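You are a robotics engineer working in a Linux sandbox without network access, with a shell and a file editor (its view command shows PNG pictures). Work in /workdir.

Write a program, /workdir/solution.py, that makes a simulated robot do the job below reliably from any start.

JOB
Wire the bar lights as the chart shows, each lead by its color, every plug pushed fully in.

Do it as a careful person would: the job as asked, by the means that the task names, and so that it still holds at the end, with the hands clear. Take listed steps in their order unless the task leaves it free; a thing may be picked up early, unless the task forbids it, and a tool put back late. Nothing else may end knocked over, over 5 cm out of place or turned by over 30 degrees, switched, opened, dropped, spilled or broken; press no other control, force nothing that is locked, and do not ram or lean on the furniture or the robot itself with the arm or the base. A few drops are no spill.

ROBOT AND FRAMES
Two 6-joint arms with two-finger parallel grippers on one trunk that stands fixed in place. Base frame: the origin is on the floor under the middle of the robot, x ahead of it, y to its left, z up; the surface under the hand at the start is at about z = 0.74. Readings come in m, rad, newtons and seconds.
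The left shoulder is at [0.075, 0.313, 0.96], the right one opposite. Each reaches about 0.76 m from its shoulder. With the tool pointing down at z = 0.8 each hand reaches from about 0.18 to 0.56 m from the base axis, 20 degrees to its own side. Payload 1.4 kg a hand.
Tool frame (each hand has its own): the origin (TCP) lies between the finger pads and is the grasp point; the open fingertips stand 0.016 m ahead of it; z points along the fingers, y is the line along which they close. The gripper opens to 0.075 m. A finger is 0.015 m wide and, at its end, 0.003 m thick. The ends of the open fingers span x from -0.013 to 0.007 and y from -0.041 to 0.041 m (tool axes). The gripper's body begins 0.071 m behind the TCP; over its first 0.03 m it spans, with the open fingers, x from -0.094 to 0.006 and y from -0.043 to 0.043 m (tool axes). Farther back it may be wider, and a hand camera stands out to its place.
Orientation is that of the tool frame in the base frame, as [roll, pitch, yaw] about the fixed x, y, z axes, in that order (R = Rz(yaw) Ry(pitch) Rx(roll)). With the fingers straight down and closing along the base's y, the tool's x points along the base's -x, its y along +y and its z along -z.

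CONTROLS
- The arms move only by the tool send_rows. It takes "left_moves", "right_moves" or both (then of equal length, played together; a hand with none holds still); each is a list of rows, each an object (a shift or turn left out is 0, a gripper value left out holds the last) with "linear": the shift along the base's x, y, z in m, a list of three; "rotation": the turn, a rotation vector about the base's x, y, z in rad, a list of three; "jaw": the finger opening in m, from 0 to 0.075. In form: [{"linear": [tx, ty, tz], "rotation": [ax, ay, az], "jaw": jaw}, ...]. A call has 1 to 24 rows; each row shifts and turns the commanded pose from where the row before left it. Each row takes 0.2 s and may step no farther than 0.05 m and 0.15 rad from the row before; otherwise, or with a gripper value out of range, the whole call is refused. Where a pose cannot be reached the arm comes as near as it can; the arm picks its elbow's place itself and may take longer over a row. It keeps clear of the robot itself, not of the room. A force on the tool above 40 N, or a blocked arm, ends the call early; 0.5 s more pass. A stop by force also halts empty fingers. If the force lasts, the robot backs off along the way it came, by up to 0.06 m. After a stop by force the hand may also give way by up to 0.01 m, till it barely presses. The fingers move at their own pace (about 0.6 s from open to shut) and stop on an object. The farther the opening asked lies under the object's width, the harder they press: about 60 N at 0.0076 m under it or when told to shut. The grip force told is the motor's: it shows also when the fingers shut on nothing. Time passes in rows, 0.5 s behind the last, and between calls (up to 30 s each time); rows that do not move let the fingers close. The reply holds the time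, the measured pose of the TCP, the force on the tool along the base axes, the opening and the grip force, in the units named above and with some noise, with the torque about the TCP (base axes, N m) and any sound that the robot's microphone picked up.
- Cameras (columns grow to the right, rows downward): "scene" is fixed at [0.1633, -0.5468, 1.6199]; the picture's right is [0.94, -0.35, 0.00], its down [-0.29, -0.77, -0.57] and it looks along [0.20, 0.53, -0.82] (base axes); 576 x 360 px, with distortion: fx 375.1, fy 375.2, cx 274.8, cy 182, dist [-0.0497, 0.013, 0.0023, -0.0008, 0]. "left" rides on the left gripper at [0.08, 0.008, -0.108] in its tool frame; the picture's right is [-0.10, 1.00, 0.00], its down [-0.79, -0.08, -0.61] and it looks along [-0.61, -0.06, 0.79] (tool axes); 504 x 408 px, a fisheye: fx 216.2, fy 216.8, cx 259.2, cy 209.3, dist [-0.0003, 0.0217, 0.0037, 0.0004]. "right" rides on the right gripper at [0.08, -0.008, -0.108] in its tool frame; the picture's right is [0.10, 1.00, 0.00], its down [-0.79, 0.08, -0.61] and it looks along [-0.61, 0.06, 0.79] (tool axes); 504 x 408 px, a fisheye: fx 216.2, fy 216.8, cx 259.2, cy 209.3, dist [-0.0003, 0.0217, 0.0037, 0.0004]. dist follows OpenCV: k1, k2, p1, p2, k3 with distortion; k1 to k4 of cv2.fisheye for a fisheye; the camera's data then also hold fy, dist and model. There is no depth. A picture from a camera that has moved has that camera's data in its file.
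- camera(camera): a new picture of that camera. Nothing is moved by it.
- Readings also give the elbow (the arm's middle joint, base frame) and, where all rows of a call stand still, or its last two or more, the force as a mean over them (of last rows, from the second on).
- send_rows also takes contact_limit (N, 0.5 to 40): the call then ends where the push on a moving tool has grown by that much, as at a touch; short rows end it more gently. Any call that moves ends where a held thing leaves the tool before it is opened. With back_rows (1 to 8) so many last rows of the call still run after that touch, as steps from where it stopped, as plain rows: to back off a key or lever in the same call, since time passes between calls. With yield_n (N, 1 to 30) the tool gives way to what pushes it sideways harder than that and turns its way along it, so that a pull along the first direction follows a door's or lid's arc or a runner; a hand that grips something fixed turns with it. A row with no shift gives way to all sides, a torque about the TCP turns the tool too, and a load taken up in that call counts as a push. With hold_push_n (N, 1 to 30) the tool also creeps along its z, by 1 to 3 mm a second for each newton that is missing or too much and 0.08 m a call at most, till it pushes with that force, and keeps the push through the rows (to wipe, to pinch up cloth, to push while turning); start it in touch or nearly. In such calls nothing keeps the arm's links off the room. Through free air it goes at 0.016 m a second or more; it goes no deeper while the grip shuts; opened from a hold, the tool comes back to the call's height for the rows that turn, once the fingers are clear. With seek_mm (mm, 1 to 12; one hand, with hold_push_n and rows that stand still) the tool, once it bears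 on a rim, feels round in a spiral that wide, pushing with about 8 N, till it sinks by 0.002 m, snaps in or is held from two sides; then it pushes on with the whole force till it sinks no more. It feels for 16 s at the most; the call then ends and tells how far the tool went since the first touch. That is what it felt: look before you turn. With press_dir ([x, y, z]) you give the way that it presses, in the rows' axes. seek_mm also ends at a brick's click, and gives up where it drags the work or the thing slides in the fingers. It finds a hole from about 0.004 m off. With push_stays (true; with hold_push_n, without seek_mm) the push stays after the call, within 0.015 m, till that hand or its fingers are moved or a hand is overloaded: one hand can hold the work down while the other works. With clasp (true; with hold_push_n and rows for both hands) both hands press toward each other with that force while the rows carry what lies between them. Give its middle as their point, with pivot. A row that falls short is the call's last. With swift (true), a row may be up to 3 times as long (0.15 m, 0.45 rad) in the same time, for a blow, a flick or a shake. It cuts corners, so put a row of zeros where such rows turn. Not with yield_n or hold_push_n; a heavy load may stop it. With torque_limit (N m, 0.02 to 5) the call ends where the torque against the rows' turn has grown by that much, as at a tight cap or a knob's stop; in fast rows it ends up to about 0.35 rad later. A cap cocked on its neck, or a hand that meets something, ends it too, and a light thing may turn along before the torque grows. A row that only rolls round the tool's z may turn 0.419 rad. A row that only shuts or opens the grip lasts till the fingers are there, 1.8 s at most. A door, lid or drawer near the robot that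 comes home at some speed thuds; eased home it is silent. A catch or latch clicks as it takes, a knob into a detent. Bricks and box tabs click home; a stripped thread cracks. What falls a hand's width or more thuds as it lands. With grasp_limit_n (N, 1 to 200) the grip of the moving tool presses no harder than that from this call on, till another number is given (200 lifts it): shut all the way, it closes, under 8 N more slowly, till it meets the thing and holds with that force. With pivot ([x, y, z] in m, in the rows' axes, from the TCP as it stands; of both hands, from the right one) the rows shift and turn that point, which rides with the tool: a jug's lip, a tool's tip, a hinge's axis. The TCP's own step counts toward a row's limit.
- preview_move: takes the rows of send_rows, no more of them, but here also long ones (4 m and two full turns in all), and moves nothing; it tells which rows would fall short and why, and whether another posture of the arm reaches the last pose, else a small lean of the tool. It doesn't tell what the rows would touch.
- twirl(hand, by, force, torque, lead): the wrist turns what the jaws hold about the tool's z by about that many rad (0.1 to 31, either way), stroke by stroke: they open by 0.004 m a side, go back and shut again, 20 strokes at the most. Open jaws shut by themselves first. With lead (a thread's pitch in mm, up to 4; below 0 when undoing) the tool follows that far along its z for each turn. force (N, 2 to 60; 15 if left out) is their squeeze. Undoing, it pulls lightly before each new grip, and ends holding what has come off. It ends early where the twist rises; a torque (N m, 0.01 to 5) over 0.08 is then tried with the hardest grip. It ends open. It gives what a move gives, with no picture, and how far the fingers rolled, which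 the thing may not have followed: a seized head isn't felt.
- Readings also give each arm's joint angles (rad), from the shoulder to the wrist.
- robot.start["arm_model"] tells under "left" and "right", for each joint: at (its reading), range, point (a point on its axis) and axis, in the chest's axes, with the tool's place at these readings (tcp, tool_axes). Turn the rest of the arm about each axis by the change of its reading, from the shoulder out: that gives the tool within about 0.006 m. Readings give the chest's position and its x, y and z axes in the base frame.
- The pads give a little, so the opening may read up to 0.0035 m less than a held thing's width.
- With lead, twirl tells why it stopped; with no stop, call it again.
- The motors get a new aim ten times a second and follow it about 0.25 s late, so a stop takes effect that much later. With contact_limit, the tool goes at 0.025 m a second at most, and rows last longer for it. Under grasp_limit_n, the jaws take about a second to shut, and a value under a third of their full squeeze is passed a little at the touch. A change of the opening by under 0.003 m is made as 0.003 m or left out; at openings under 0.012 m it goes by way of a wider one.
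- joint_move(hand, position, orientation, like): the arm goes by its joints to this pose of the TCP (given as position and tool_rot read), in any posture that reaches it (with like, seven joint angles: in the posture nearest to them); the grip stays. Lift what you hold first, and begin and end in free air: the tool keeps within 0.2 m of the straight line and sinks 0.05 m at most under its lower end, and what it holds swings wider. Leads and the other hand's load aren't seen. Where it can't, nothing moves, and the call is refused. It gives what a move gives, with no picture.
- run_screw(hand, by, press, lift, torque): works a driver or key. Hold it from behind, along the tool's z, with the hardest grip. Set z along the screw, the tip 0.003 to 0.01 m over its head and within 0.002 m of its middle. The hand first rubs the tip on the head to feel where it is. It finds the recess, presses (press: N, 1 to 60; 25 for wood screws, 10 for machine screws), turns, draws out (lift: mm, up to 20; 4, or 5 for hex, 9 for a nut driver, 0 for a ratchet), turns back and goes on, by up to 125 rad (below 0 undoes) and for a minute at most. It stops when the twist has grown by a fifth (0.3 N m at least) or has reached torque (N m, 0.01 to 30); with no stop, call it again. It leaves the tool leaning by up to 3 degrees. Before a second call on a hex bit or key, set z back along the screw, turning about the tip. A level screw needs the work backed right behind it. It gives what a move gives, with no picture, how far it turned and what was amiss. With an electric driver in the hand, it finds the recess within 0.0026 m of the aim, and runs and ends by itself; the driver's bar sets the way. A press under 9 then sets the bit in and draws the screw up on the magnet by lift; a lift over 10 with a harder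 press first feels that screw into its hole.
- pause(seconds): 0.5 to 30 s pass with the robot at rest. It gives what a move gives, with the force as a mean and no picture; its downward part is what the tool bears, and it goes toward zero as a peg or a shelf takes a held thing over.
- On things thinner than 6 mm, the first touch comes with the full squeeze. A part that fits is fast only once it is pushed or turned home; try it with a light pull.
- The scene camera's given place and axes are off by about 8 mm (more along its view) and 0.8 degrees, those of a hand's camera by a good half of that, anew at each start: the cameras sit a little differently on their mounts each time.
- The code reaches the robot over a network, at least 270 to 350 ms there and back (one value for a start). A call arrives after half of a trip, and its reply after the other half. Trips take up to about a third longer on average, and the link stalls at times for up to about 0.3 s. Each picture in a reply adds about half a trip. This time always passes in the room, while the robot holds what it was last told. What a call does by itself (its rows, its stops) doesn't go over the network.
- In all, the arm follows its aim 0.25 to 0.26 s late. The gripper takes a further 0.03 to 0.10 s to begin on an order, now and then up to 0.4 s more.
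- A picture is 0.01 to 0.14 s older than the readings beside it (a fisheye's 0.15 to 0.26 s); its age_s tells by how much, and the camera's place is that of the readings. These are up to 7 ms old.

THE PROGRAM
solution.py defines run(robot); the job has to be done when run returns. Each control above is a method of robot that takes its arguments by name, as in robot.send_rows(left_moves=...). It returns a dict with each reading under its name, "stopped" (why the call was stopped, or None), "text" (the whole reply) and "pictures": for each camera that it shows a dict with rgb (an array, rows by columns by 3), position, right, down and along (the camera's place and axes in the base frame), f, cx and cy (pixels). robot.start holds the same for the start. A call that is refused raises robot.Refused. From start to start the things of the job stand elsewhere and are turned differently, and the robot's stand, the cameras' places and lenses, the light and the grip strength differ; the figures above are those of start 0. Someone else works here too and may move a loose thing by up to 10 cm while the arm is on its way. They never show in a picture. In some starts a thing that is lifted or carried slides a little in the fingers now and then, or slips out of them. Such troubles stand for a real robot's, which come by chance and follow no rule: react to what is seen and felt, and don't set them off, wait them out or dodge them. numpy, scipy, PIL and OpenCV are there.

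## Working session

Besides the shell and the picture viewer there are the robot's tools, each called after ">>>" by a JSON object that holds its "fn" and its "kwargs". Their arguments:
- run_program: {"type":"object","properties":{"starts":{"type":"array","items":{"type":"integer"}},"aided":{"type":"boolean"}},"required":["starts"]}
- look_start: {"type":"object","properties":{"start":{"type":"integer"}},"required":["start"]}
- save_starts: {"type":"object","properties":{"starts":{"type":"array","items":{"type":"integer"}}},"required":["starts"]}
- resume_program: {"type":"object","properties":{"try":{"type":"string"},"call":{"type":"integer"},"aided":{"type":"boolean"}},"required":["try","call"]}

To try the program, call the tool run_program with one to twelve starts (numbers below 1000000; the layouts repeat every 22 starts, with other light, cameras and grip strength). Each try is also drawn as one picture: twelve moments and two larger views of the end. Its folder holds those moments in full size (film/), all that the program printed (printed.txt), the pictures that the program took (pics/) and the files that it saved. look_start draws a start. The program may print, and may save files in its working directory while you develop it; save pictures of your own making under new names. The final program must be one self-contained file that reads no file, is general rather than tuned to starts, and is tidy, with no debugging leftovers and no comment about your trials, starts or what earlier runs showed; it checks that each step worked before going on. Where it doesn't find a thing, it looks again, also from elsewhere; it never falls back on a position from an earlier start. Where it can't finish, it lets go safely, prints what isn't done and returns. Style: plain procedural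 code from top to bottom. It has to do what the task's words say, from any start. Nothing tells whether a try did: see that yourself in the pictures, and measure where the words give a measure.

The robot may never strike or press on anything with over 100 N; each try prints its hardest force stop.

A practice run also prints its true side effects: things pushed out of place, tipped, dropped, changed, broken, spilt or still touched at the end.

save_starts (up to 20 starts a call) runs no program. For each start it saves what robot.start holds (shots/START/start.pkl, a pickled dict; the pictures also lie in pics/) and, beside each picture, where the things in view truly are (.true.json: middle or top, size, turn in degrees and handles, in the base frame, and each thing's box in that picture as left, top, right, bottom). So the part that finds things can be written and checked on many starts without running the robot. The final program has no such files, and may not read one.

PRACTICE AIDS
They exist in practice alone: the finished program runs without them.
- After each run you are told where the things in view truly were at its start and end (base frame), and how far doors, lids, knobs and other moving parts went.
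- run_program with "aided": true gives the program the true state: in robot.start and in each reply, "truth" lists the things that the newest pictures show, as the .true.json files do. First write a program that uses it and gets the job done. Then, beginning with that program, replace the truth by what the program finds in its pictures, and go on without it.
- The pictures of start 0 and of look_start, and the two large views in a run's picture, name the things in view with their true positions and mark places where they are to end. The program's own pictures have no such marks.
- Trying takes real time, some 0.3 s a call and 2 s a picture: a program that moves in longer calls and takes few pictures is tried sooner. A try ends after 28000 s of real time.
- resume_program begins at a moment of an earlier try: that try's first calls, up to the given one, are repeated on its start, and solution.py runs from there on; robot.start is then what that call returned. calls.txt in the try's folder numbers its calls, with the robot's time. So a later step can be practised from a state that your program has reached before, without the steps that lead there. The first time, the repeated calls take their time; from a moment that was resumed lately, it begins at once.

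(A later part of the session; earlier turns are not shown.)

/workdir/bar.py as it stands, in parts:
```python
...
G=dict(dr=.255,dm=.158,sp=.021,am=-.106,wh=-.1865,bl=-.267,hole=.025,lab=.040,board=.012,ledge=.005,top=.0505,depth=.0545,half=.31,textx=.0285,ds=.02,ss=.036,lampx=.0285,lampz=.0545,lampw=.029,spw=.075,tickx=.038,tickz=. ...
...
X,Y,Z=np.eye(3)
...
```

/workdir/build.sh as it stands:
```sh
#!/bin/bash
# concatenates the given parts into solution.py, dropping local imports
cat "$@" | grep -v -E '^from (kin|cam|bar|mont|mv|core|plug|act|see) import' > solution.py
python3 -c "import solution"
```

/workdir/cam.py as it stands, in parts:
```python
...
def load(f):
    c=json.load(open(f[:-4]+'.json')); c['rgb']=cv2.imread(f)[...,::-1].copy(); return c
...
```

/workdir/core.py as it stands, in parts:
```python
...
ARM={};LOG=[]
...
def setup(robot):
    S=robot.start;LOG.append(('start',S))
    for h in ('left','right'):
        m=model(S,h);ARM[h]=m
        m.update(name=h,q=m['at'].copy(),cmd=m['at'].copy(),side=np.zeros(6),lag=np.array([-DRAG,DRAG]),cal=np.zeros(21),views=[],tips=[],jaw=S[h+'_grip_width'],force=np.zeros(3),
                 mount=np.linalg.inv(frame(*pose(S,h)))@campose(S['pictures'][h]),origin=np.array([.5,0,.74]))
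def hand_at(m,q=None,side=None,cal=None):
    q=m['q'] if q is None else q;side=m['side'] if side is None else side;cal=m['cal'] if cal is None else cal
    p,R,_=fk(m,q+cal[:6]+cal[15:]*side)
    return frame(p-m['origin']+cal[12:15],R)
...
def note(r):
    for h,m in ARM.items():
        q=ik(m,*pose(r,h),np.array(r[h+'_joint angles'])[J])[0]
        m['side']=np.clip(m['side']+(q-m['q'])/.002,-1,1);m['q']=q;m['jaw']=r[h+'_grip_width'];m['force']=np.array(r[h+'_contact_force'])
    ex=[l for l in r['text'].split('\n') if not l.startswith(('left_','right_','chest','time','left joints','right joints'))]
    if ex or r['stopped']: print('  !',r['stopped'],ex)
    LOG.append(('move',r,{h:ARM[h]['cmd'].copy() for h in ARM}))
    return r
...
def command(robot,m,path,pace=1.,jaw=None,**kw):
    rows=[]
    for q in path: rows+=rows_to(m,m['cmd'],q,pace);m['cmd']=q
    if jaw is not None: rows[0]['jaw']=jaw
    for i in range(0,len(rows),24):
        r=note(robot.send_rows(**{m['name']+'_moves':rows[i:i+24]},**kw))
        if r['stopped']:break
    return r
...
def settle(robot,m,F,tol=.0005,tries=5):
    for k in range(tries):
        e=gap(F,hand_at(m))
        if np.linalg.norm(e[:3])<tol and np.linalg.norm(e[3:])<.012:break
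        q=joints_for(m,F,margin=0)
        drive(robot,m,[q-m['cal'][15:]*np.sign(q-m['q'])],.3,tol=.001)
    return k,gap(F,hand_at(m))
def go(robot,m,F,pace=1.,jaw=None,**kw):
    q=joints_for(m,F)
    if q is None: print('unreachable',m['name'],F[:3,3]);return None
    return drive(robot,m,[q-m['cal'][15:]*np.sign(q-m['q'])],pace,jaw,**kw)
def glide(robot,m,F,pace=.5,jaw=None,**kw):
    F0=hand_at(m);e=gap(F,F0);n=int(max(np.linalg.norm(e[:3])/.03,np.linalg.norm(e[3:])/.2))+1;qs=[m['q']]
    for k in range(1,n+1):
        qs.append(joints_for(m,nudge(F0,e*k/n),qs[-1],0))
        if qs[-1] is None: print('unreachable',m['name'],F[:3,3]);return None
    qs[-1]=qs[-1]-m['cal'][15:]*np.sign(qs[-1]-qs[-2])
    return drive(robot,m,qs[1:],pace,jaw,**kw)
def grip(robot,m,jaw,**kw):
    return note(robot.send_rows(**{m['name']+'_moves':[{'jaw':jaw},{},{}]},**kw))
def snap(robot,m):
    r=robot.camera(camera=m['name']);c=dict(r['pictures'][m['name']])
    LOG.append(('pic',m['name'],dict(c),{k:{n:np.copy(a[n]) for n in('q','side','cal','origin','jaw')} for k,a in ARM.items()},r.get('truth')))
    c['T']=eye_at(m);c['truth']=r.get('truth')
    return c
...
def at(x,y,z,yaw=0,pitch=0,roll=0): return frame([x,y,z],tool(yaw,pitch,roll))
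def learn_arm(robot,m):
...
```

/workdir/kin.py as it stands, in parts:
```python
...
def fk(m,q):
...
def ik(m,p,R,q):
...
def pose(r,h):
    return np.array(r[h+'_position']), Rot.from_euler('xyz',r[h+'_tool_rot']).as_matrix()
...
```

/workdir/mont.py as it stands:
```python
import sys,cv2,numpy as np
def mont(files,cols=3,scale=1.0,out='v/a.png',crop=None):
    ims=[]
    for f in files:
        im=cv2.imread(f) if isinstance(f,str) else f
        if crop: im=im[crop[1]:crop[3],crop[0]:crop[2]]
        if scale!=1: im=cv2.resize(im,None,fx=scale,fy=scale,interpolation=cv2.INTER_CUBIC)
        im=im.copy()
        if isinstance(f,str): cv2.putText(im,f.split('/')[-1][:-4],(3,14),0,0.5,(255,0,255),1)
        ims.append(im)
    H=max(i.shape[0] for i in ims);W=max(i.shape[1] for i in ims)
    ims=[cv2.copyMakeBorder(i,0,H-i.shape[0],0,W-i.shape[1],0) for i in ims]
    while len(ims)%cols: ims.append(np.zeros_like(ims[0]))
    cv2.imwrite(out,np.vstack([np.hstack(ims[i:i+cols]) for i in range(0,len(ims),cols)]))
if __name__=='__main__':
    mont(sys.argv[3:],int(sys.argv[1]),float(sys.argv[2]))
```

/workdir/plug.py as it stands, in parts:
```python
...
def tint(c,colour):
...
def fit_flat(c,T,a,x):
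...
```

View /workdir/v/a.png

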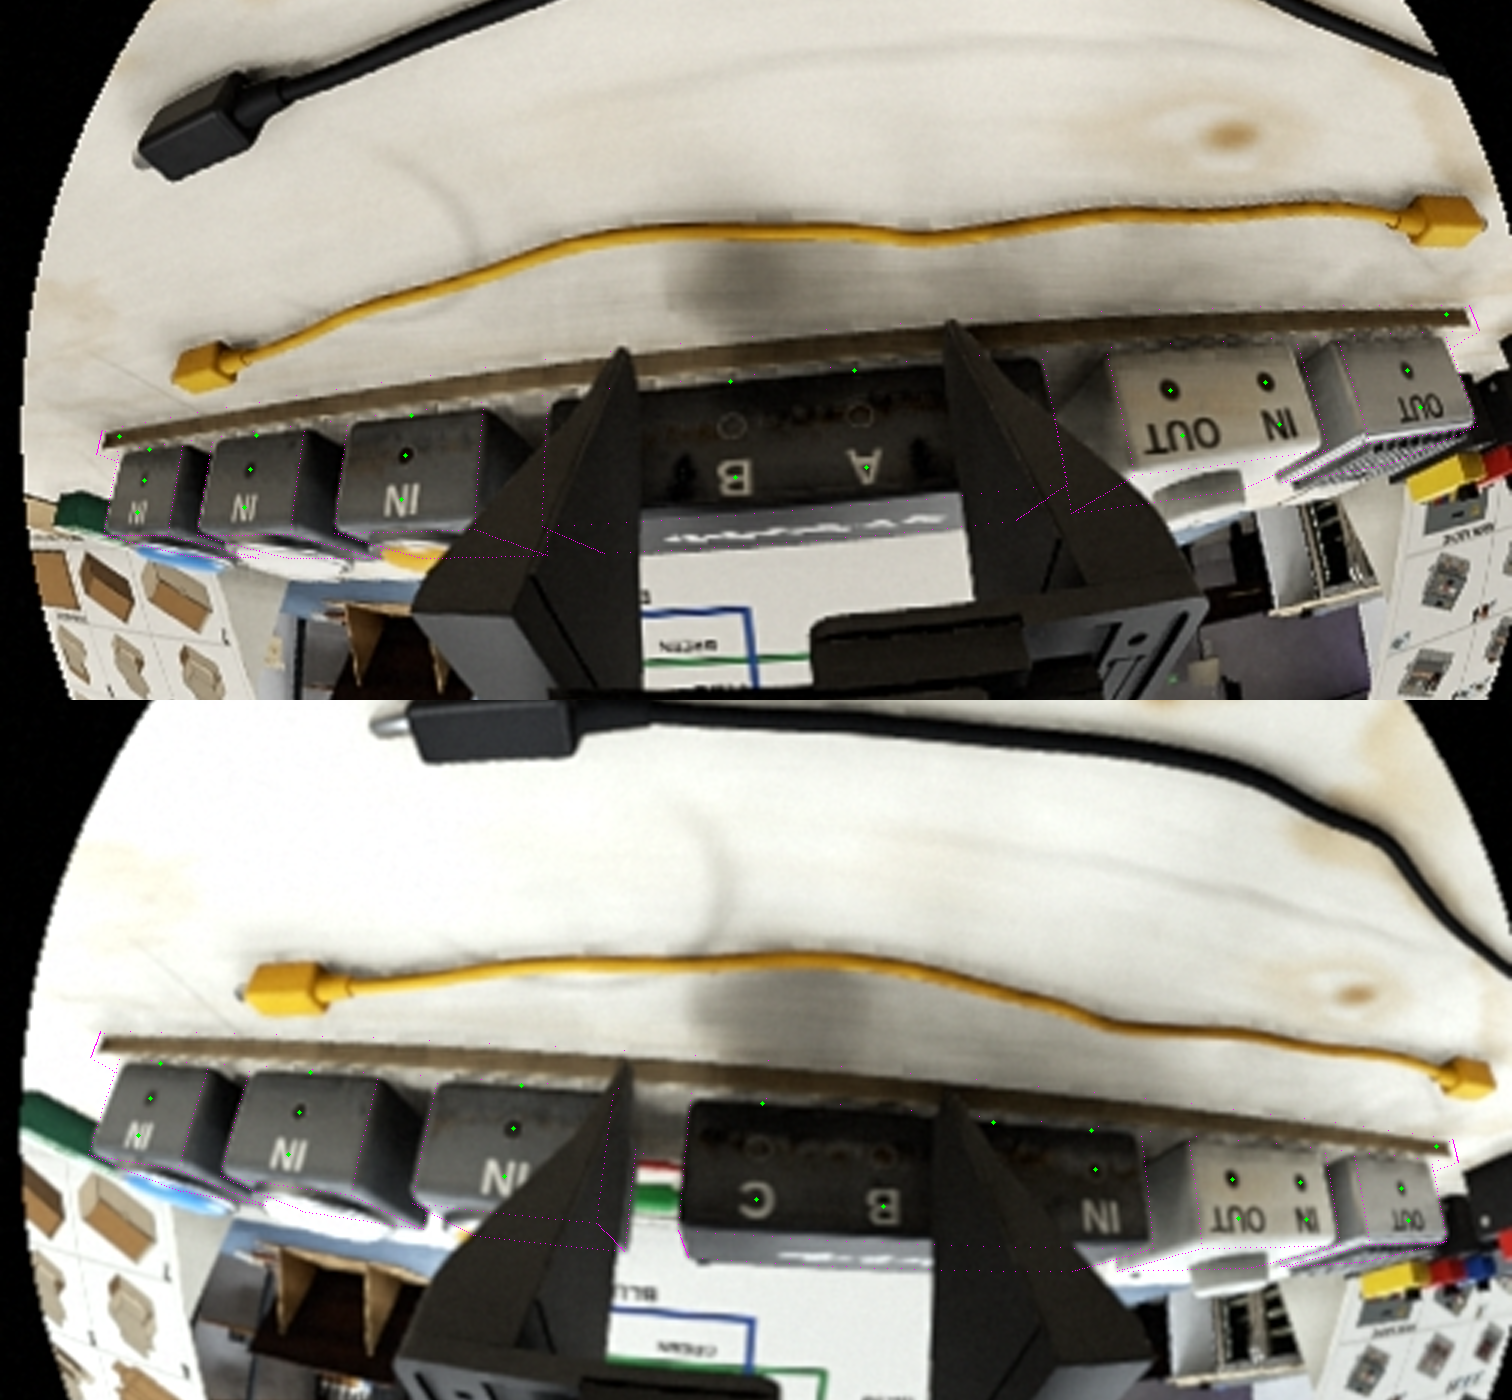

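```bash
cd /workdir; cat > e3.py <<'EOF'
from core import *
from plug import *
def truth_plugs(c,colour,O):
    lead=[t for t in c['truth'] if t['name']==colour+' lead'][0];out=[]
    for t in c['truth']:
        if t['name']==colour+' plug':
            p=np.array(t['centre']);e=min(np.array(lead['corners']),key=lambda e:np.linalg.norm(e-p));d=p-e
            out.append(np.r_[p-O,np.arctan2(d[1],d[0])])
    return out
def show(m,tag):
    F=hand_at(m);print(tag,(F[:3,3]*1e3).round(1),Rot.from_matrix(F[:3,:3]@np.diag([-1.,1,-1])).as_euler('xyz',degrees=True).round(1),m['force'],m['jaw'])
def run(robot):
    np.set_printoptions(precision=2,suppress=True,linewidth=200)
    setup(robot);m=ARM['left'];O=np.array([.465,.08,.74])
    go(robot,ARM['right'],at(-.22,-.42,.24))
    learn_arm(robot,m)
    go(robot,m,at(-.1,.15,.15,0,10));c=snap(robot,m)
    x=max(truth_plugs(c,'yellow',O),key=lambda p:p[1]);x=x[[0,1,3]];print('truth',x*1e3)
    def G_(x,up): return at(x[0]-.009*np.cos(x[2]),x[1]-.009*np.sin(x[2]),.0169+up,np.degrees(x[2]),30)
    go(robot,m,G_(x,.09),jaw=.03);glide(robot,m,G_(x,.04));c=snap(robot,m)
    x,r=fit_flat(c,c['T'],tint(c,'yellow'),x);print('seen',x*1e3,r)
    glide(robot,m,G_(x,.008),.3);settle(robot,m,G_(x,.008),.001,3);show(m,'above');c=snap(robot,m)
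    for up in (.004,.002,0,-.002):
        glide(robot,m,G_(x,up),.3);show(m,'down %g'%up)
    grip(robot,m,0);show(m,'shut');snap(robot,m)
    glide(robot,m,G_(x,.06));show(m,'up');snap(robot,m)
    y=G['dm']-G['ds']
    go(robot,m,at(-.07,y,.08,0,30));snap(robot,m)
    F=at(-.047,y,.025+.0109,0,30);glide(robot,m,F);settle(robot,m,F,.001,3);c=snap(robot,m);show(m,'pre');print([t for t in c['truth'] if t['name']=='yellow plug'])
    pickle.dump((LOG,ARM),open('log.pkl','wb'))
EOF
./build.sh kin.py cam.py bar.py core.py plug.py e3.py
```

```text
(no output)
```

>>> {"fn": "run_program", "kwargs": {"starts": [0], "aided": true}}

```text
start 0: the program ran to its end; ended at 63 s after 43 calls; force stops 0; side effects: ul yellow lead a is still touched; picture: runs/008_start0/film.png
truly, at the start (base frame, m): black lead middle [0.344, 0.192, 0.743]; black plug middle [0.345, 0.384, 0.746], turned -31.0 degrees; black plug middle [0.343, 0.001, 0.746], turned -9.0 degrees; yellow lead middle [0.41, 0.105, 0.743]; yellow plug middle [0.4, 0.296, 0.746], turned -36.0 degrees; yellow plug middle [0.421, -0.087, 0.746], turned -55.0 degrees; green lead middle [0.568, 0.192, 0.744]; green plug middle [0.572, 0.383, 0.746], turned -104.0 degrees; green plug middle [0.592, 0.002, 0.746], turned -80.0 degrees; red lead middle [0.577, 0.119, 0.743]; red plug middle [0.581, 0.308, 0.746], turned -172.0 degrees; red plug middle [0.544, -0.069, 0.746], turned 7.0 degrees; blue lead middle [0.618, 0.089, 0.743]; blue plug middle [0.619, 0.28, 0.746], turned 13.0 degrees; blue plug middle [0.618, -0.103, 0.746], turned 11.0 degrees; brown mailer left front ear middle [0.327, -0.493, 0.741], turned to -0.0 degrees (shut 90.0, open 0.0)
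truly, at the end (base frame, m): black lead middle [0.344, 0.192, 0.743]; black plug middle [0.345, 0.384, 0.746], turned -19.0 degrees; black plug middle [0.343, 0.001, 0.746], turned 76.0 degrees; yellow lead middle [0.364, 0.088, 0.749]; yellow plug middle [0.429, 0.219, 0.765], turned 104.0 degrees; yellow plug middle [0.418, -0.086, 0.746], turned -165.0 degrees; green lead middle [0.568, 0.192, 0.744]; green plug middle [0.572, 0.383, 0.746], turned -104.0 degrees; green plug middle [0.592, 0.002, 0.746], turned -80.0 degrees; red lead middle [0.577, 0.119, 0.743]; red plug middle [0.581, 0.308, 0.746], turned -172.0 degrees; red plug middle [0.544, -0.069, 0.746], turned 7.0 degrees; blue lead middle [0.618, 0.089, 0.743]; blue plug middle [0.619, 0.28, 0.746], turned 13.0 degrees; blue plug middle [0.618, -0.103, 0.746], turned 11.0 degrees; brown mailer left front ear middle [0.327, -0.493, 0.741], turned to -0.0 degrees (shut 90.0, open 0.0)
truly, parts that move: brown mailer left front ear turns from 90 (shut) to 0 (open) degrees: -0 at the start, -0 to -0 on the way, -0 at the end
found 1 [ 0.03 -0.09  0.  ]
view [-14.4   8.5  -2.3  -3.1  -5.    0.2]
view [ 2.   7.3 -5.7 -1.2 -0.7  0.7]
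view [ 1.5 -1.2 -4.6  0.4 -0.6  0.3]
view [-3.4 -0.1 -5.7  0.2 -1.8 -0. ]
view [-1.4  2.8 -1.   0.8 -0.1  0.2]
view [-0.9  1.5 -5.2  0.3 -1.  -0.1]
view [ 0.3 -0.4  0.9  0.   0.3  0.2]
view [-2.8 -0.  -6.5  0.1 -2.2 -0.2]
tip [206.8 184.9] [  6.  -38.9  12. ]
tip [317.4 175.2] [ 6.  39.3 12.1]
cal [-12.    9.6  -1.5 -95.1 -45.9  35.3   0.3  -2.8  -9.8  -3.4  -9.1  -0.2  13.3 -75.    5.6  -2.1   0.7   0.3  -0.6  -1.   -0.6]
truth [ -65.    216.   1620.75]
seen [ -66.36  213.89 1615.52] 0.19625477856655923
above [-63.3 204.9  25. ] [ -0.5 -29.8  93. ] [ 0.6 -0.3  1.3] 0.0304
down 0.004 [-67.5 204.8  21.3] [ -0.1 -30.   92.6] [0.6 1.1 1. ] 0.0304
down 0.002 [-66.6 205.3  16.5] [  0.3 -30.   92.5] [ 0.5 -0.8  0.6] 0.0304
down 0 [-65.6 205.1  16.3] [  0.1 -30.2  92.5] [-2.8  1.6  0.5] 0.0304
down -0.002 [-64.5 205.1  16.5] [ -0.3 -30.   92.7] [ 2.6 -2.   2.4] 0.0304
shut [-65.1 205.4  16. ] [ -0.  -30.1  92.6] [0.1 0.1 0.2] 0.011
up [-67.5 205.2  73.5] [  0.5 -30.1  92.4] [-0.9  0.7 -2. ] 0.011
pre [-47.4 138.3  35.7] [  0.  -29.8   0.1] [ 0.6 -0.4 -0.2] 0.011
[{'name': 'yellow plug', 'centre': [0.429, 0.219, 0.765], 'size': [0.012, 0.012, 0.046], 'yaw': 103.0, 'tilt': 90, 'foot_top_z': [0.759, 0.771]}, {'name': 'yellow plug', 'centre': [0.418, -0.086, 0.746], 'size': [0.012, 0.012, 0.046], 'yaw': -165.0, 'tilt': 90, 'foot_top_z': [0.74, 0.752]}]
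```

```bash
cd /workdir; tail -8 runs/008_start0/calls.txt; python3 mont.py 3 1 $(ls runs/008_start0/pics/*left.png | tail -6)
```

```text
36 53.7 s send_rows
37 54.0 s camera
38 57.7 s send_rows
39 58.0 s camera
40 59.9 s send_rows
41 60.9 s send_rows
42 62.2 s send_rows
43 62.6 s camera
```

View /workdir/v/a.png

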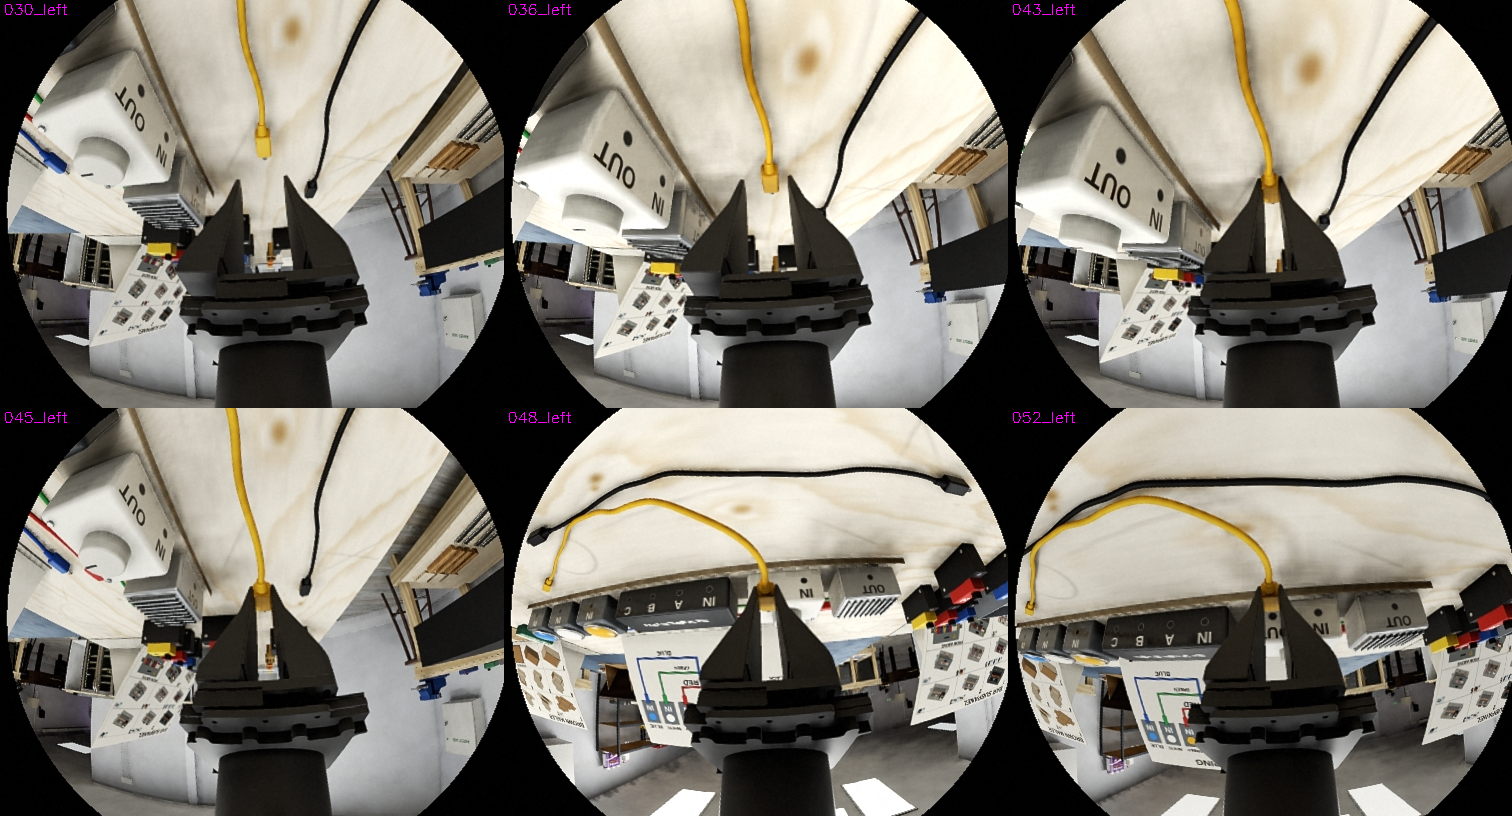

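```bash
cd /workdir; python3 -c "
from mont import *
mont(['runs/008_start0/pics/%s_left.png'%k for k in ('036','043','048','052')],4,5,crop=(225,150,300,250))"
cat > e4.py <<'EOF'
from core import *
from plug import *
def show(m,tag):
    F=hand_at(m);print(tag,(F[:3,3]*1e3).round(1),Rot.from_matrix(F[:3,:3]@np.diag([-1.,1,-1])).as_euler('xyz',degrees=True).round(1),m['force'],m['jaw'],((m['cmd']-m['q'])*1e3).round(0))
def run(robot):
    np.set_printoptions(precision=2,suppress=True,linewidth=200)
    ARM.update(pickle.load(open('/workdir/runs/008_start0/log.pkl','rb'))[1]);m=ARM['left']
    y=G['dm']-G['ds']
    F=at(-.036,y,.025+.0109,0,30);glide(robot,m,F,.3);show(m,'pre');snap(robot,m)
    for k in range(12):
        r=note(robot.send_rows(left_moves=[{'linear':[.003,0,0]}]));m['cmd']=ik(m,fk(m,m['cmd'])[0]+[.003,0,0],fk(m,m['cmd'])[1],m['cmd'])[0];show(m,k)
        if r['stopped'] or m['force'][0]<-30:break
    c=snap(robot,m);print([t for t in c['truth'] if t['name']=='yellow plug'])
    pickle.dump((LOG,ARM),open('log.pkl','wb'))
EOF
./build.sh kin.py cam.py bar.py core.py plug.py e4.py
```

```text
(no output)
```

View /workdir/v/a.png

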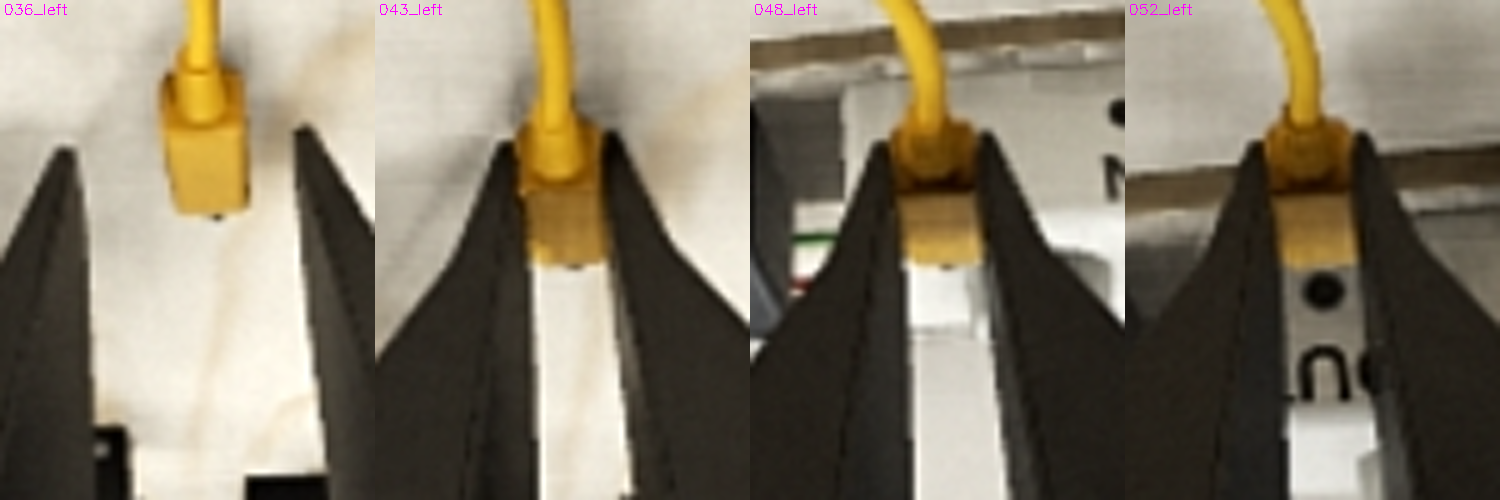

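>>> {"fn": "resume_program", "kwargs": {"try": "008_start0", "call": 43, "aided": true}}

```text
start 0: the program ran to its end; ended at 78 s after 15 calls; force stops 0; side effects: ul yellow lead a is still touched; picture: runs/009_start0/film.png
truly, at the start (base frame, m): black lead middle [0.344, 0.192, 0.743]; black plug middle [0.345, 0.384, 0.746], turned -31.0 degrees; black plug middle [0.343, 0.001, 0.746], turned -9.0 degrees; yellow lead middle [0.41, 0.105, 0.743]; yellow plug middle [0.4, 0.296, 0.746], turned -36.0 degrees; yellow plug middle [0.421, -0.087, 0.746], turned -55.0 degrees; green lead middle [0.568, 0.192, 0.744]; green plug middle [0.572, 0.383, 0.746], turned -104.0 degrees; green plug middle [0.592, 0.002, 0.746], turned -80.0 degrees; red lead middle [0.577, 0.119, 0.743]; red plug middle [0.581, 0.308, 0.746], turned -172.0 degrees; red plug middle [0.544, -0.069, 0.746], turned 7.0 degrees; blue lead middle [0.618, 0.089, 0.743]; blue plug middle [0.619, 0.28, 0.746], turned 13.0 degrees; blue plug middle [0.618, -0.103, 0.746], turned 11.0 degrees; brown mailer left front ear middle [0.327, -0.493, 0.741], turned to -0.0 degrees (shut 90.0, open 0.0)
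truly, at the end (base frame, m): black lead middle [0.344, 0.192, 0.743]; black plug middle [0.345, 0.384, 0.746], turned -10.0 degrees; black plug middle [0.343, 0.001, 0.746], turned 8.0 degrees; yellow lead middle [0.371, 0.089, 0.75]; yellow plug middle [0.443, 0.218, 0.767], turned 173.0 degrees; yellow plug middle [0.418, -0.086, 0.746], turned -162.0 degrees; green lead middle [0.568, 0.192, 0.744]; green plug middle [0.572, 0.383, 0.746], turned -104.0 degrees; green plug middle [0.592, 0.002, 0.746], turned -80.0 degrees; red lead middle [0.577, 0.119, 0.743]; red plug middle [0.581, 0.308, 0.746], turned -172.0 degrees; red plug middle [0.544, -0.069, 0.746], turned 7.0 degrees; blue lead middle [0.618, 0.089, 0.743]; blue plug middle [0.619, 0.28, 0.746], turned 13.0 degrees; blue plug middle [0.618, -0.103, 0.746], turned 11.0 degrees; brown mailer left front ear middle [0.327, -0.493, 0.741], turned to -0.0 degrees (shut 90.0, open 0.0)
truly, parts that move: brown mailer left front ear turns from 90 (shut) to 0 (open) degrees: -0 at the start, -0 to -0 on the way, -0 at the end
pre [-37.6 138.   35.1] [ -0.4 -29.7   0.4] [-1.8 -0.9  1.5] 0.011 [ -3.  10. -11.   5. -10.  -8.]
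0 [-34.7 138.3  35.4] [ -0.4 -29.8   0.5] [-2.9  0.4  0.1] 0.011 [ -3.  12. -13.   6. -11.  -9.]
1 [-33.8 137.6  36. ] [ -0.4 -29.1   0.1] [-4.4  1.   0.2] 0.011 [ -4.  14.  -9. -11.  -5.  -6.]
2 [-33.3 137.7  36.1] [ -0.3 -28.8   0. ] [-3.9 -0.3  2.9] 0.011 [ -6.  19. -12. -19.  -6.  -6.]
3 [-32.9 137.8  36.5] [ -0.1 -28.2  -0.1] [-5.7  0.9  5.1] 0.011 [ -7.  22. -12. -33.  -6.  -8.]
4 [-32.5 138.   36.8] [ -0.1 -27.5  -0.2] [-7.4  0.8  4.7] 0.011 [ -6.  25. -10. -50.  -1.  -6.]
5 [-32.2 138.   36.9] [  0.  -26.9  -0.4] [-9.9  0.2  7.4] 0.011 [ -8.  27. -10. -63.  -2.  -7.]
6 [-31.8 138.   37.2] [  0.1 -26.5  -0.4] [-9.1  0.8  8.2] 0.011 [-10.  32. -14. -71.  -3.  -8.]
7 [-31.5 138.2  37.6] [  0.2 -25.8  -0.5] [-10.1   0.3   8. ] 0.011 [-10.  34. -12. -88.   0.  -7.]
8 [-31.2 138.3  37.7] [  0.2 -25.4  -0.7] [-10.2   0.6   9.5] 0.011 [-11.  39. -17. -94.   2.  -7.]
9 [-31.  138.3  38. ] [  0.3 -24.8  -0.8] [-10.3   1.    9.6] 0.011 [ -11.   42.  -18. -106.    3.   -7.]
10 [-30.6 138.4  38.3] [  0.3 -24.1  -0.8] [-12.3   1.3  11.7] 0.011 [ -12.   44.  -17. -121.    6.   -8.]
11 [-30.1 138.2  38.7] [  0.3 -23.4  -0.9] [-13.1   0.1  12.4] 0.011 [ -13.   45.  -14. -138.    8.   -7.]
[{'name': 'yellow plug', 'centre': [0.443, 0.218, 0.767], 'size': [0.012, 0.012, 0.046], 'yaw': 173.0, 'tilt': 84, 'foot_top_z': [0.758, 0.775]}, {'name': 'yellow plug', 'centre': [0.418, -0.086, 0.746], 'size': [0.012, 0.012, 0.046], 'yaw': -162.0, 'tilt': 90, 'foot_top_z': [0.74, 0.752]}]
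```

```bash
cd /workdir; ls runs/009_start0/pics runs/009_start0/film; python3 -c "
from mont import *
import glob
mont(sorted(glob.glob('runs/009_start0/pics/*left.png'))[-2:],2,6,crop=(205,150,325,250))"
cat > t12.py <<'EOF'
from core import *
np.set_printoptions(precision=3,suppress=True,linewidth=220)
L,A=pickle.load(open('runs/009_start0/log.pkl','rb'));m=A['left']
X=[];Y=[]
for e in L:
    if e[0]!='move':continue
    r=e[1];q=ik(m,*pose(r,'left'),np.array(r['left_joint angles'])[J])[0];Jm=fk(m,q)[2]
    tau=-Jm.T@np.r_[r['left_contact_force'],r['left_moment']];X.append(e[2]['left']-q);Y.append(tau);print(X[-1],tau,r['left_moment'])
print(L[-2][1]['text'])
EOF
python3 t12.py
```

```text
runs/009_start0/film:
00_0s.png
01_7s.png
02_15s.png
03_27s.png
04_34s.png
05_39s.png
06_45s.png
07_51s.png
08_58s.png
09_70s.png
10_75s.png
11_78s.png

runs/009_start0/pics:
053_left.json
053_left.png
056_left.json
056_left.png
071_left.json
071_left.png
[-0.003  0.01  -0.011  0.005 -0.01  -0.008] [-0.461  0.202 -0.341 -0.312  0.178 -0.039] [0.01, 0.04, 0.01]
[-0.     0.004  0.001  0.001 -0.01  -0.007] [-0.043 -0.5   -1.18  -0.657  0.032 -0.021] [-0.02, -0.02, 0.03]
[-0.002  0.007  0.005 -0.017 -0.004 -0.004] [ 0.063 -0.723 -1.781 -0.987 -0.072  0.021] [0.03, -0.08, 0.03]
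[-0.003  0.011  0.002 -0.025 -0.005 -0.005] [-0.393  0.529 -0.701 -0.53   0.109 -0.05 ] [-0.03, -0.19, 0.02]
[-0.005  0.014  0.002 -0.039 -0.005 -0.006] [-0.062  0.944 -1.046 -0.904 -0.117  0.009] [0.02, -0.21, 0.04]
[-0.004  0.017  0.004 -0.056 -0.    -0.004] [-0.209  0.528 -1.778 -1.295  0.01  -0.044] [-0.04, -0.23, 0.06]
[-0.006  0.02   0.004 -0.069 -0.001 -0.005] [-0.625  1.121 -2.068 -1.685  0.12  -0.06 ] [-0.02, -0.28, 0.06]
[-0.008  0.024 -0.    -0.077 -0.002 -0.007] [-0.399  1.558 -1.599 -1.492  0.01   0.02 ] [-0.03, -0.3, 0.0]
[-0.008  0.026  0.002 -0.094  0.001 -0.006] [-0.611  1.318 -2.007 -1.749  0.099 -0.043] [-0.01, -0.29, 0.05]
[-0.009  0.031 -0.003 -0.101  0.002 -0.005] [-0.515  1.888 -1.686 -1.692  0.043 -0.027] [-0.03, -0.34, 0.04]
[-0.01   0.034 -0.004 -0.113  0.004 -0.005] [-0.382  1.948 -1.687 -1.708 -0.006 -0.01 ] [-0.05, -0.39, 0.03]
[-0.01   0.036 -0.002 -0.128  0.007 -0.006] [-0.412  2.36  -2.026 -2.132 -0.018 -0.005] [-0.05, -0.41, 0.04]
[-0.011  0.037  0.001 -0.144  0.009 -0.006] [-0.927  2.55  -2.051 -2.254  0.168 -0.049] [-0.02, -0.43, 0.04]
time: 77.4
left_position: [0.4363, 0.2233, 0.773]
left_tool_rot: [3.06, 0.33, 3.07]
left_contact_force: [-13.1, 0.1, 12.4]
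left_moment: [-0.02, -0.43, 0.04]
left_grip_width: 0.011
left_gripper_force: 59.8
left_joint angles: [0.241, 0.571, 0.0, 1.967, 0.29, 1.707, 0.161]
left_elbow: [0.2177, 0.261, 1.182]
right_position: [0.2779, -0.4195, 0.9795]
right_tool_rot: [-3.135, 0.002, -3.138]
right_contact_force: [1.0, -0.4, 0.0]
right_moment: [0.03, 0.05, 0.0]
right_grip_width: 0.0751
right_gripper_force: 0.0
right_joint angles: [-0.424, 0.056, 0.0, 1.77, 1.311, 1.576, -0.428]
right_elbow: [0.092, -0.3139, 1.224]
left joints allow a turn about the tool's z of: [2.269, -1.92]
chest position: [-0.0004, -0.0001, 0.96]
chest axes: [[1.0, 0.0, 0.0004], [0.0, 1.0, 0.0001], [-0.0004, -0.0001, 1.0]]
```

View /workdir/v/a.png

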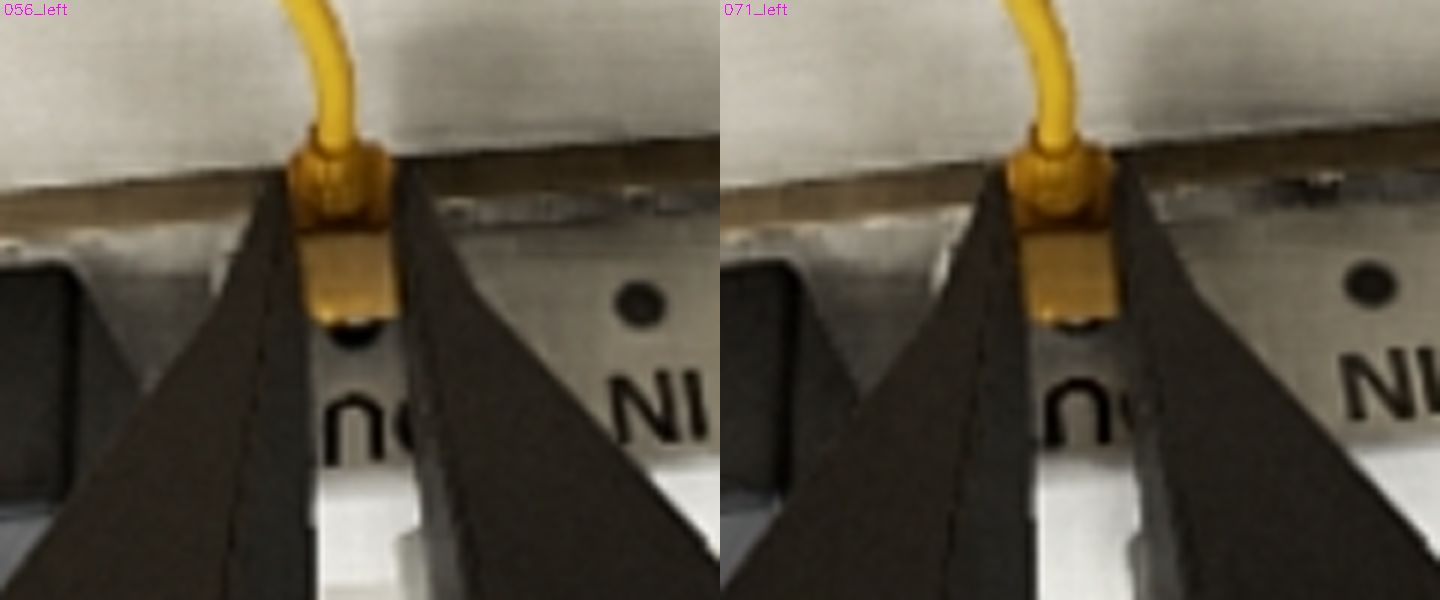

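```bash
cd /workdir; cat > dev.py <<'EOF'
from core import *
def show(m,tag):
    F=hand_at(m);print(tag,(F[:3,3]*1e3).round(1),Rot.from_matrix(F[:3,:3]@np.diag([-1.,1,-1])).as_euler('xyz',degrees=True).round(1),m['force'],m['jaw'],((m['cmd']-m['q'])*1e3).round(0))
def tell(c,colour): print([(t['centre'],t['tilt']) for t in c['truth'] if t['name']==colour+' plug'])
np.set_printoptions(precision=2,suppress=True,linewidth=200)
EOF
cat > e4.py <<'EOF'
def run(robot):
    ARM.update(pickle.load(open('/workdir/runs/008_start0/log.pkl','rb'))[1]);m=ARM['left']
    y=G['dm']-G['ds']
    F=at(-.036,y,.025+.0109,0,30);glide(robot,m,F,.3);show(m,'pre');snap(robot,m)
    r=note(robot.send_rows(left_moves=[{}]*10,hold_push_n=25,seek_mm=4,press_dir=[1,0,0]));show(m,r['time'])
    tell(snap(robot,m),'yellow')
    r=note(robot.send_rows(left_moves=[{}]*20,hold_push_n=25,press_dir=[1,0,0]));show(m,r['time'])
    tell(snap(robot,m),'yellow')
    r=note(robot.send_rows(left_moves=[{}]*2));show(m,r['time'])
    pickle.dump((LOG,ARM),open('log.pkl','wb'))
EOF
./build.sh kin.py cam.py bar.py core.py plug.py dev.py e4.py
```

```text
(no output)
```

>>> {"fn": "resume_program", "kwargs": {"try": "008_start0", "call": 43, "aided": true}}

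```text
start 0: the program ran to its end; ended at 86 s after 7 calls; force stops 0; side effects: ul yellow lead a is still touched; picture: runs/010_start0/film.png
truly, at the start (base frame, m): black lead middle [0.344, 0.192, 0.743]; black plug middle [0.345, 0.384, 0.746], turned -31.0 degrees; black plug middle [0.343, 0.001, 0.746], turned -9.0 degrees; yellow lead middle [0.41, 0.105, 0.743]; yellow plug middle [0.4, 0.296, 0.746], turned -36.0 degrees; yellow plug middle [0.421, -0.087, 0.746], turned -55.0 degrees; green lead middle [0.568, 0.192, 0.744]; green plug middle [0.572, 0.383, 0.746], turned -104.0 degrees; green plug middle [0.592, 0.002, 0.746], turned -80.0 degrees; red lead middle [0.577, 0.119, 0.743]; red plug middle [0.581, 0.308, 0.746], turned -172.0 degrees; red plug middle [0.544, -0.069, 0.746], turned 7.0 degrees; blue lead middle [0.618, 0.089, 0.743]; blue plug middle [0.619, 0.28, 0.746], turned 13.0 degrees; blue plug middle [0.618, -0.103, 0.746], turned 11.0 degrees; brown mailer left front ear middle [0.327, -0.493, 0.741], turned to -0.0 degrees (shut 90.0, open 0.0)
truly, at the end (base frame, m): black lead middle [0.344, 0.192, 0.743]; black plug middle [0.345, 0.384, 0.746], turned -21.0 degrees; black plug middle [0.343, 0.001, 0.746], turned 30.0 degrees; yellow lead middle [0.378, 0.09, 0.764]; yellow plug middle [0.448, 0.219, 0.775], turned 176.0 degrees; yellow plug middle [0.418, -0.086, 0.746], turned 147.0 degrees; green lead middle [0.568, 0.192, 0.744]; green plug middle [0.572, 0.383, 0.746], turned -104.0 degrees; green plug middle [0.592, 0.002, 0.746], turned -80.0 degrees; red lead middle [0.577, 0.119, 0.743]; red plug middle [0.581, 0.308, 0.746], turned -172.0 degrees; red plug middle [0.544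, -0.069, 0.746], turned 7.0 degrees; blue lead middle [0.618, 0.089, 0.743]; blue plug middle [0.619, 0.28, 0.746], turned 13.0 degrees; blue plug middle [0.618, -0.103, 0.746], turned 11.0 degrees; brown mailer left front ear middle [0.327, -0.493, 0.741], turned to -0.0 degrees (shut 90.0, open 0.0)
truly, parts that move: brown mailer left front ear turns from 90 (shut) to 0 (open) degrees: -0 at the start, -0 to -0 on the way, -0 at the end
pre [-37.7 138.   35.2] [ -0.4 -29.7   0.4] [-0.8 -0.7  0.5] 0.011 [ -3.  10. -10.   3. -10.  -8.]
  ! None ['the left tool went since the first touch: [0.0052, 0.001, 0.0065]']
78.2 [-24.4 139.3  42.6] [  0.1 -17.1  -1.6] [-10.6  -0.7   3.6] 0.011 [  29. -121.  326. -415.   53.   35.]
[([0.446, 0.219, 0.77], 77), ([0.418, -0.086, 0.746], 90)]
83.6 [-14.4 139.7  47.8] [ 0.4 -1.3 -2.5] [-23.2   0.1  11.4] 0.011 [  49. -372.  809. -917.   97.   63.]
[([0.448, 0.219, 0.775], 61), ([0.418, -0.086, 0.746], 90)]
85.4 [-14.4 139.7  47.8] [ 0.4 -1.3 -2.5] [-23.8  -0.3  11. ] 0.011 [  49. -372.  809. -917.   97.   63.]
```

```bash
cd /workdir; cat > e4.py <<'EOF'
KP=np.array([80,80,80,15,15,15.])
def run(robot):
    ARM.update(pickle.load(open('/workdir/runs/008_start0/log.pkl','rb'))[1]);m=ARM['left']
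    y=G['dm']-G['ds']
    F=at(-.036,y,.025+.0109,0,30);glide(robot,m,F,.3);show(m,'pre');snap(robot,m)
    F=at(-.033,y,.025+.0109,0,30);glide(robot,m,F,.3);show(m,'pre');c0=m['cmd'].copy()
    Jm=fk(m,m['q']+m['cal'][:6])[2];tau=Jm.T@np.r_[1,0,0,np.cross([.032,0,-.011],[1,0,0])];print(tau)
    for f in (3,6,9,12,15,18,21,24,27,30):
        r=command(robot,m,[c0+tau*f/KP],.3);show(m,f)
        if r['stopped']:break
        if f in (15,30):tell(snap(robot,m),'yellow')
    pickle.dump((LOG,ARM),open('log.pkl','wb'))
EOF
./build.sh kin.py cam.py bar.py core.py plug.py dev.py e4.py
```

```text
(no output)
```

>>> {"fn": "resume_program", "kwargs": {"try": "008_start0", "call": 43, "aided": true}}

```text
start 0: the program ran to its end; ended at 74 s after 10 calls; force stops 0; side effects: ul yellow lead a is still touched; picture: runs/011_start0/film.png
truly, at the start (base frame, m): black lead middle [0.344, 0.192, 0.743]; black plug middle [0.345, 0.384, 0.746], turned -31.0 degrees; black plug middle [0.343, 0.001, 0.746], turned -9.0 degrees; yellow lead middle [0.41, 0.105, 0.743]; yellow plug middle [0.4, 0.296, 0.746], turned -36.0 degrees; yellow plug middle [0.421, -0.087, 0.746], turned -55.0 degrees; green lead middle [0.568, 0.192, 0.744]; green plug middle [0.572, 0.383, 0.746], turned -104.0 degrees; green plug middle [0.592, 0.002, 0.746], turned -80.0 degrees; red lead middle [0.577, 0.119, 0.743]; red plug middle [0.581, 0.308, 0.746], turned -172.0 degrees; red plug middle [0.544, -0.069, 0.746], turned 7.0 degrees; blue lead middle [0.618, 0.089, 0.743]; blue plug middle [0.619, 0.28, 0.746], turned 13.0 degrees; blue plug middle [0.618, -0.103, 0.746], turned 11.0 degrees; brown mailer left front ear middle [0.327, -0.493, 0.741], turned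 to -0.0 degrees (shut 90.0, open 0.0)
truly, at the end (base frame, m): black lead middle [0.344, 0.192, 0.743]; black plug middle [0.345, 0.384, 0.746], turned -5.0 degrees; black plug middle [0.343, 0.001, 0.746], turned 132.0 degrees; yellow lead middle [0.37, 0.089, 0.747]; yellow plug middle [0.441, 0.218, 0.764], turned 143.0 degrees; yellow plug middle [0.418, -0.086, 0.746], turned -159.0 degrees; green lead middle [0.568, 0.192, 0.744]; green plug middle [0.572, 0.383, 0.746], turned -104.0 degrees; green plug middle [0.592, 0.002, 0.746], turned -80.0 degrees; red lead middle [0.577, 0.119, 0.743]; red plug middle [0.581, 0.308, 0.746], turned -172.0 degrees; red plug middle [0.544, -0.069, 0.746], turned 7.0 degrees; blue lead middle [0.618, 0.089, 0.743]; blue plug middle [0.619, 0.28, 0.746], turned 13.0 degrees; blue plug middle [0.618, -0.103, 0.746], turned 11.0 degrees; brown mailer left front ear middle [0.327, -0.493, 0.741], turned to -0.0 degrees (shut 90.0, open 0.0)
truly, parts that move: brown mailer left front ear turns from 90 (shut) to 0 (open) degrees: -0 at the start, -0 to -0 on the way, -0 at the end
pre [-37.7 138.   35.2] [ -0.4 -29.7   0.4] [-0.8 -0.7  0.5] 0.011 [ -3.  10. -10.   3. -10.  -8.]
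pre [-34.1 137.2  35.7] [  0.3 -29.8  -0.4] [-4.3  2.5  2.2] 0.011 [  3.  11. -11.   0.   5.  -6.]
[-0.09 -0.19 -0.42 -0.23  0.04 -0.  ]
3 [-33.1 137.   36.1] [  0.4 -29.8  -0.6] [-4.8  1.3  0. ] 0.011 [  3.   1. -20. -52.  13.  -3.]
6 [-31.2 137.2  36.2] [  0.6 -29.9  -0.5] [-4.4  1.6 -3.2] 0.011 [   0.  -10.  -28. -100.   16.   -5.]
9 [-30.2 137.4  37. ] [  0.6 -30.   -0.5] [-7.4  0.9 -3.7] 0.011 [  -2.  -17.  -41. -150.   24.   -4.]
12 [-29.6 137.7  36.7] [  0.6 -30.1  -0.5] [-8.5  0.3 -5. ] 0.011 [  -5.  -26.  -56. -192.   31.   -3.]
15 [-28.9 137.9  36.9] [  0.7 -30.2  -0.5] [-11.3   1.1  -6.1] 0.011 [  -8.  -34.  -70. -238.   37.   -3.]
[([0.444, 0.218, 0.765], 90), ([0.418, -0.086, 0.746], 90)]
  ! stopped in row 2 (left hand): the arm was blocked; the commanded pose is now the measured one ['stops so far: 1', 'stopped in row 2 (left hand): the arm was blocked; the commanded pose is now the measured one']
18 [-39.4 138.9  34. ] [  0.8 -27.6  -1. ] [-0.6  0.5  1. ] 0.011 [ -12.  -39.  -86. -331.   57.   -1.]
```

```bash
cd /workdir; cat > e4.py <<'EOF'
KP=np.array([80,80,80,10,10,10.])
def run(robot):
    ARM.update(pickle.load(open('/workdir/runs/008_start0/log.pkl','rb'))[1]);m=ARM['left']
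    y=G['dm']-G['ds']
    F=at(-.036,y,.025+.0109,0,30);glide(robot,m,F,.3);show(m,'pre');snap(robot,m)
    F=at(-.033,y,.025+.0109,0,30);glide(robot,m,F,.3);show(m,'pre');c0=m['cmd'].copy()
    Jm=fk(m,m['q']+m['cal'][:6])[2];tau=Jm.T@np.r_[1,0,0,np.cross([.032,0,-.011],[1,0,0])];print(tau)
    for f in (2,4,6,8,10,12,14,16,18,20,22,24):
        r=command(robot,m,[c0+tau*f/KP],.3,yield_n=30);show(m,f)
        if r['stopped']:break
        if f%4==0:tell(snap(robot,m),'yellow')
    pickle.dump((LOG,ARM),open('log.pkl','wb'))
EOF
./build.sh kin.py cam.py bar.py core.py plug.py dev.py e4.py
```

```text
(no output)
```

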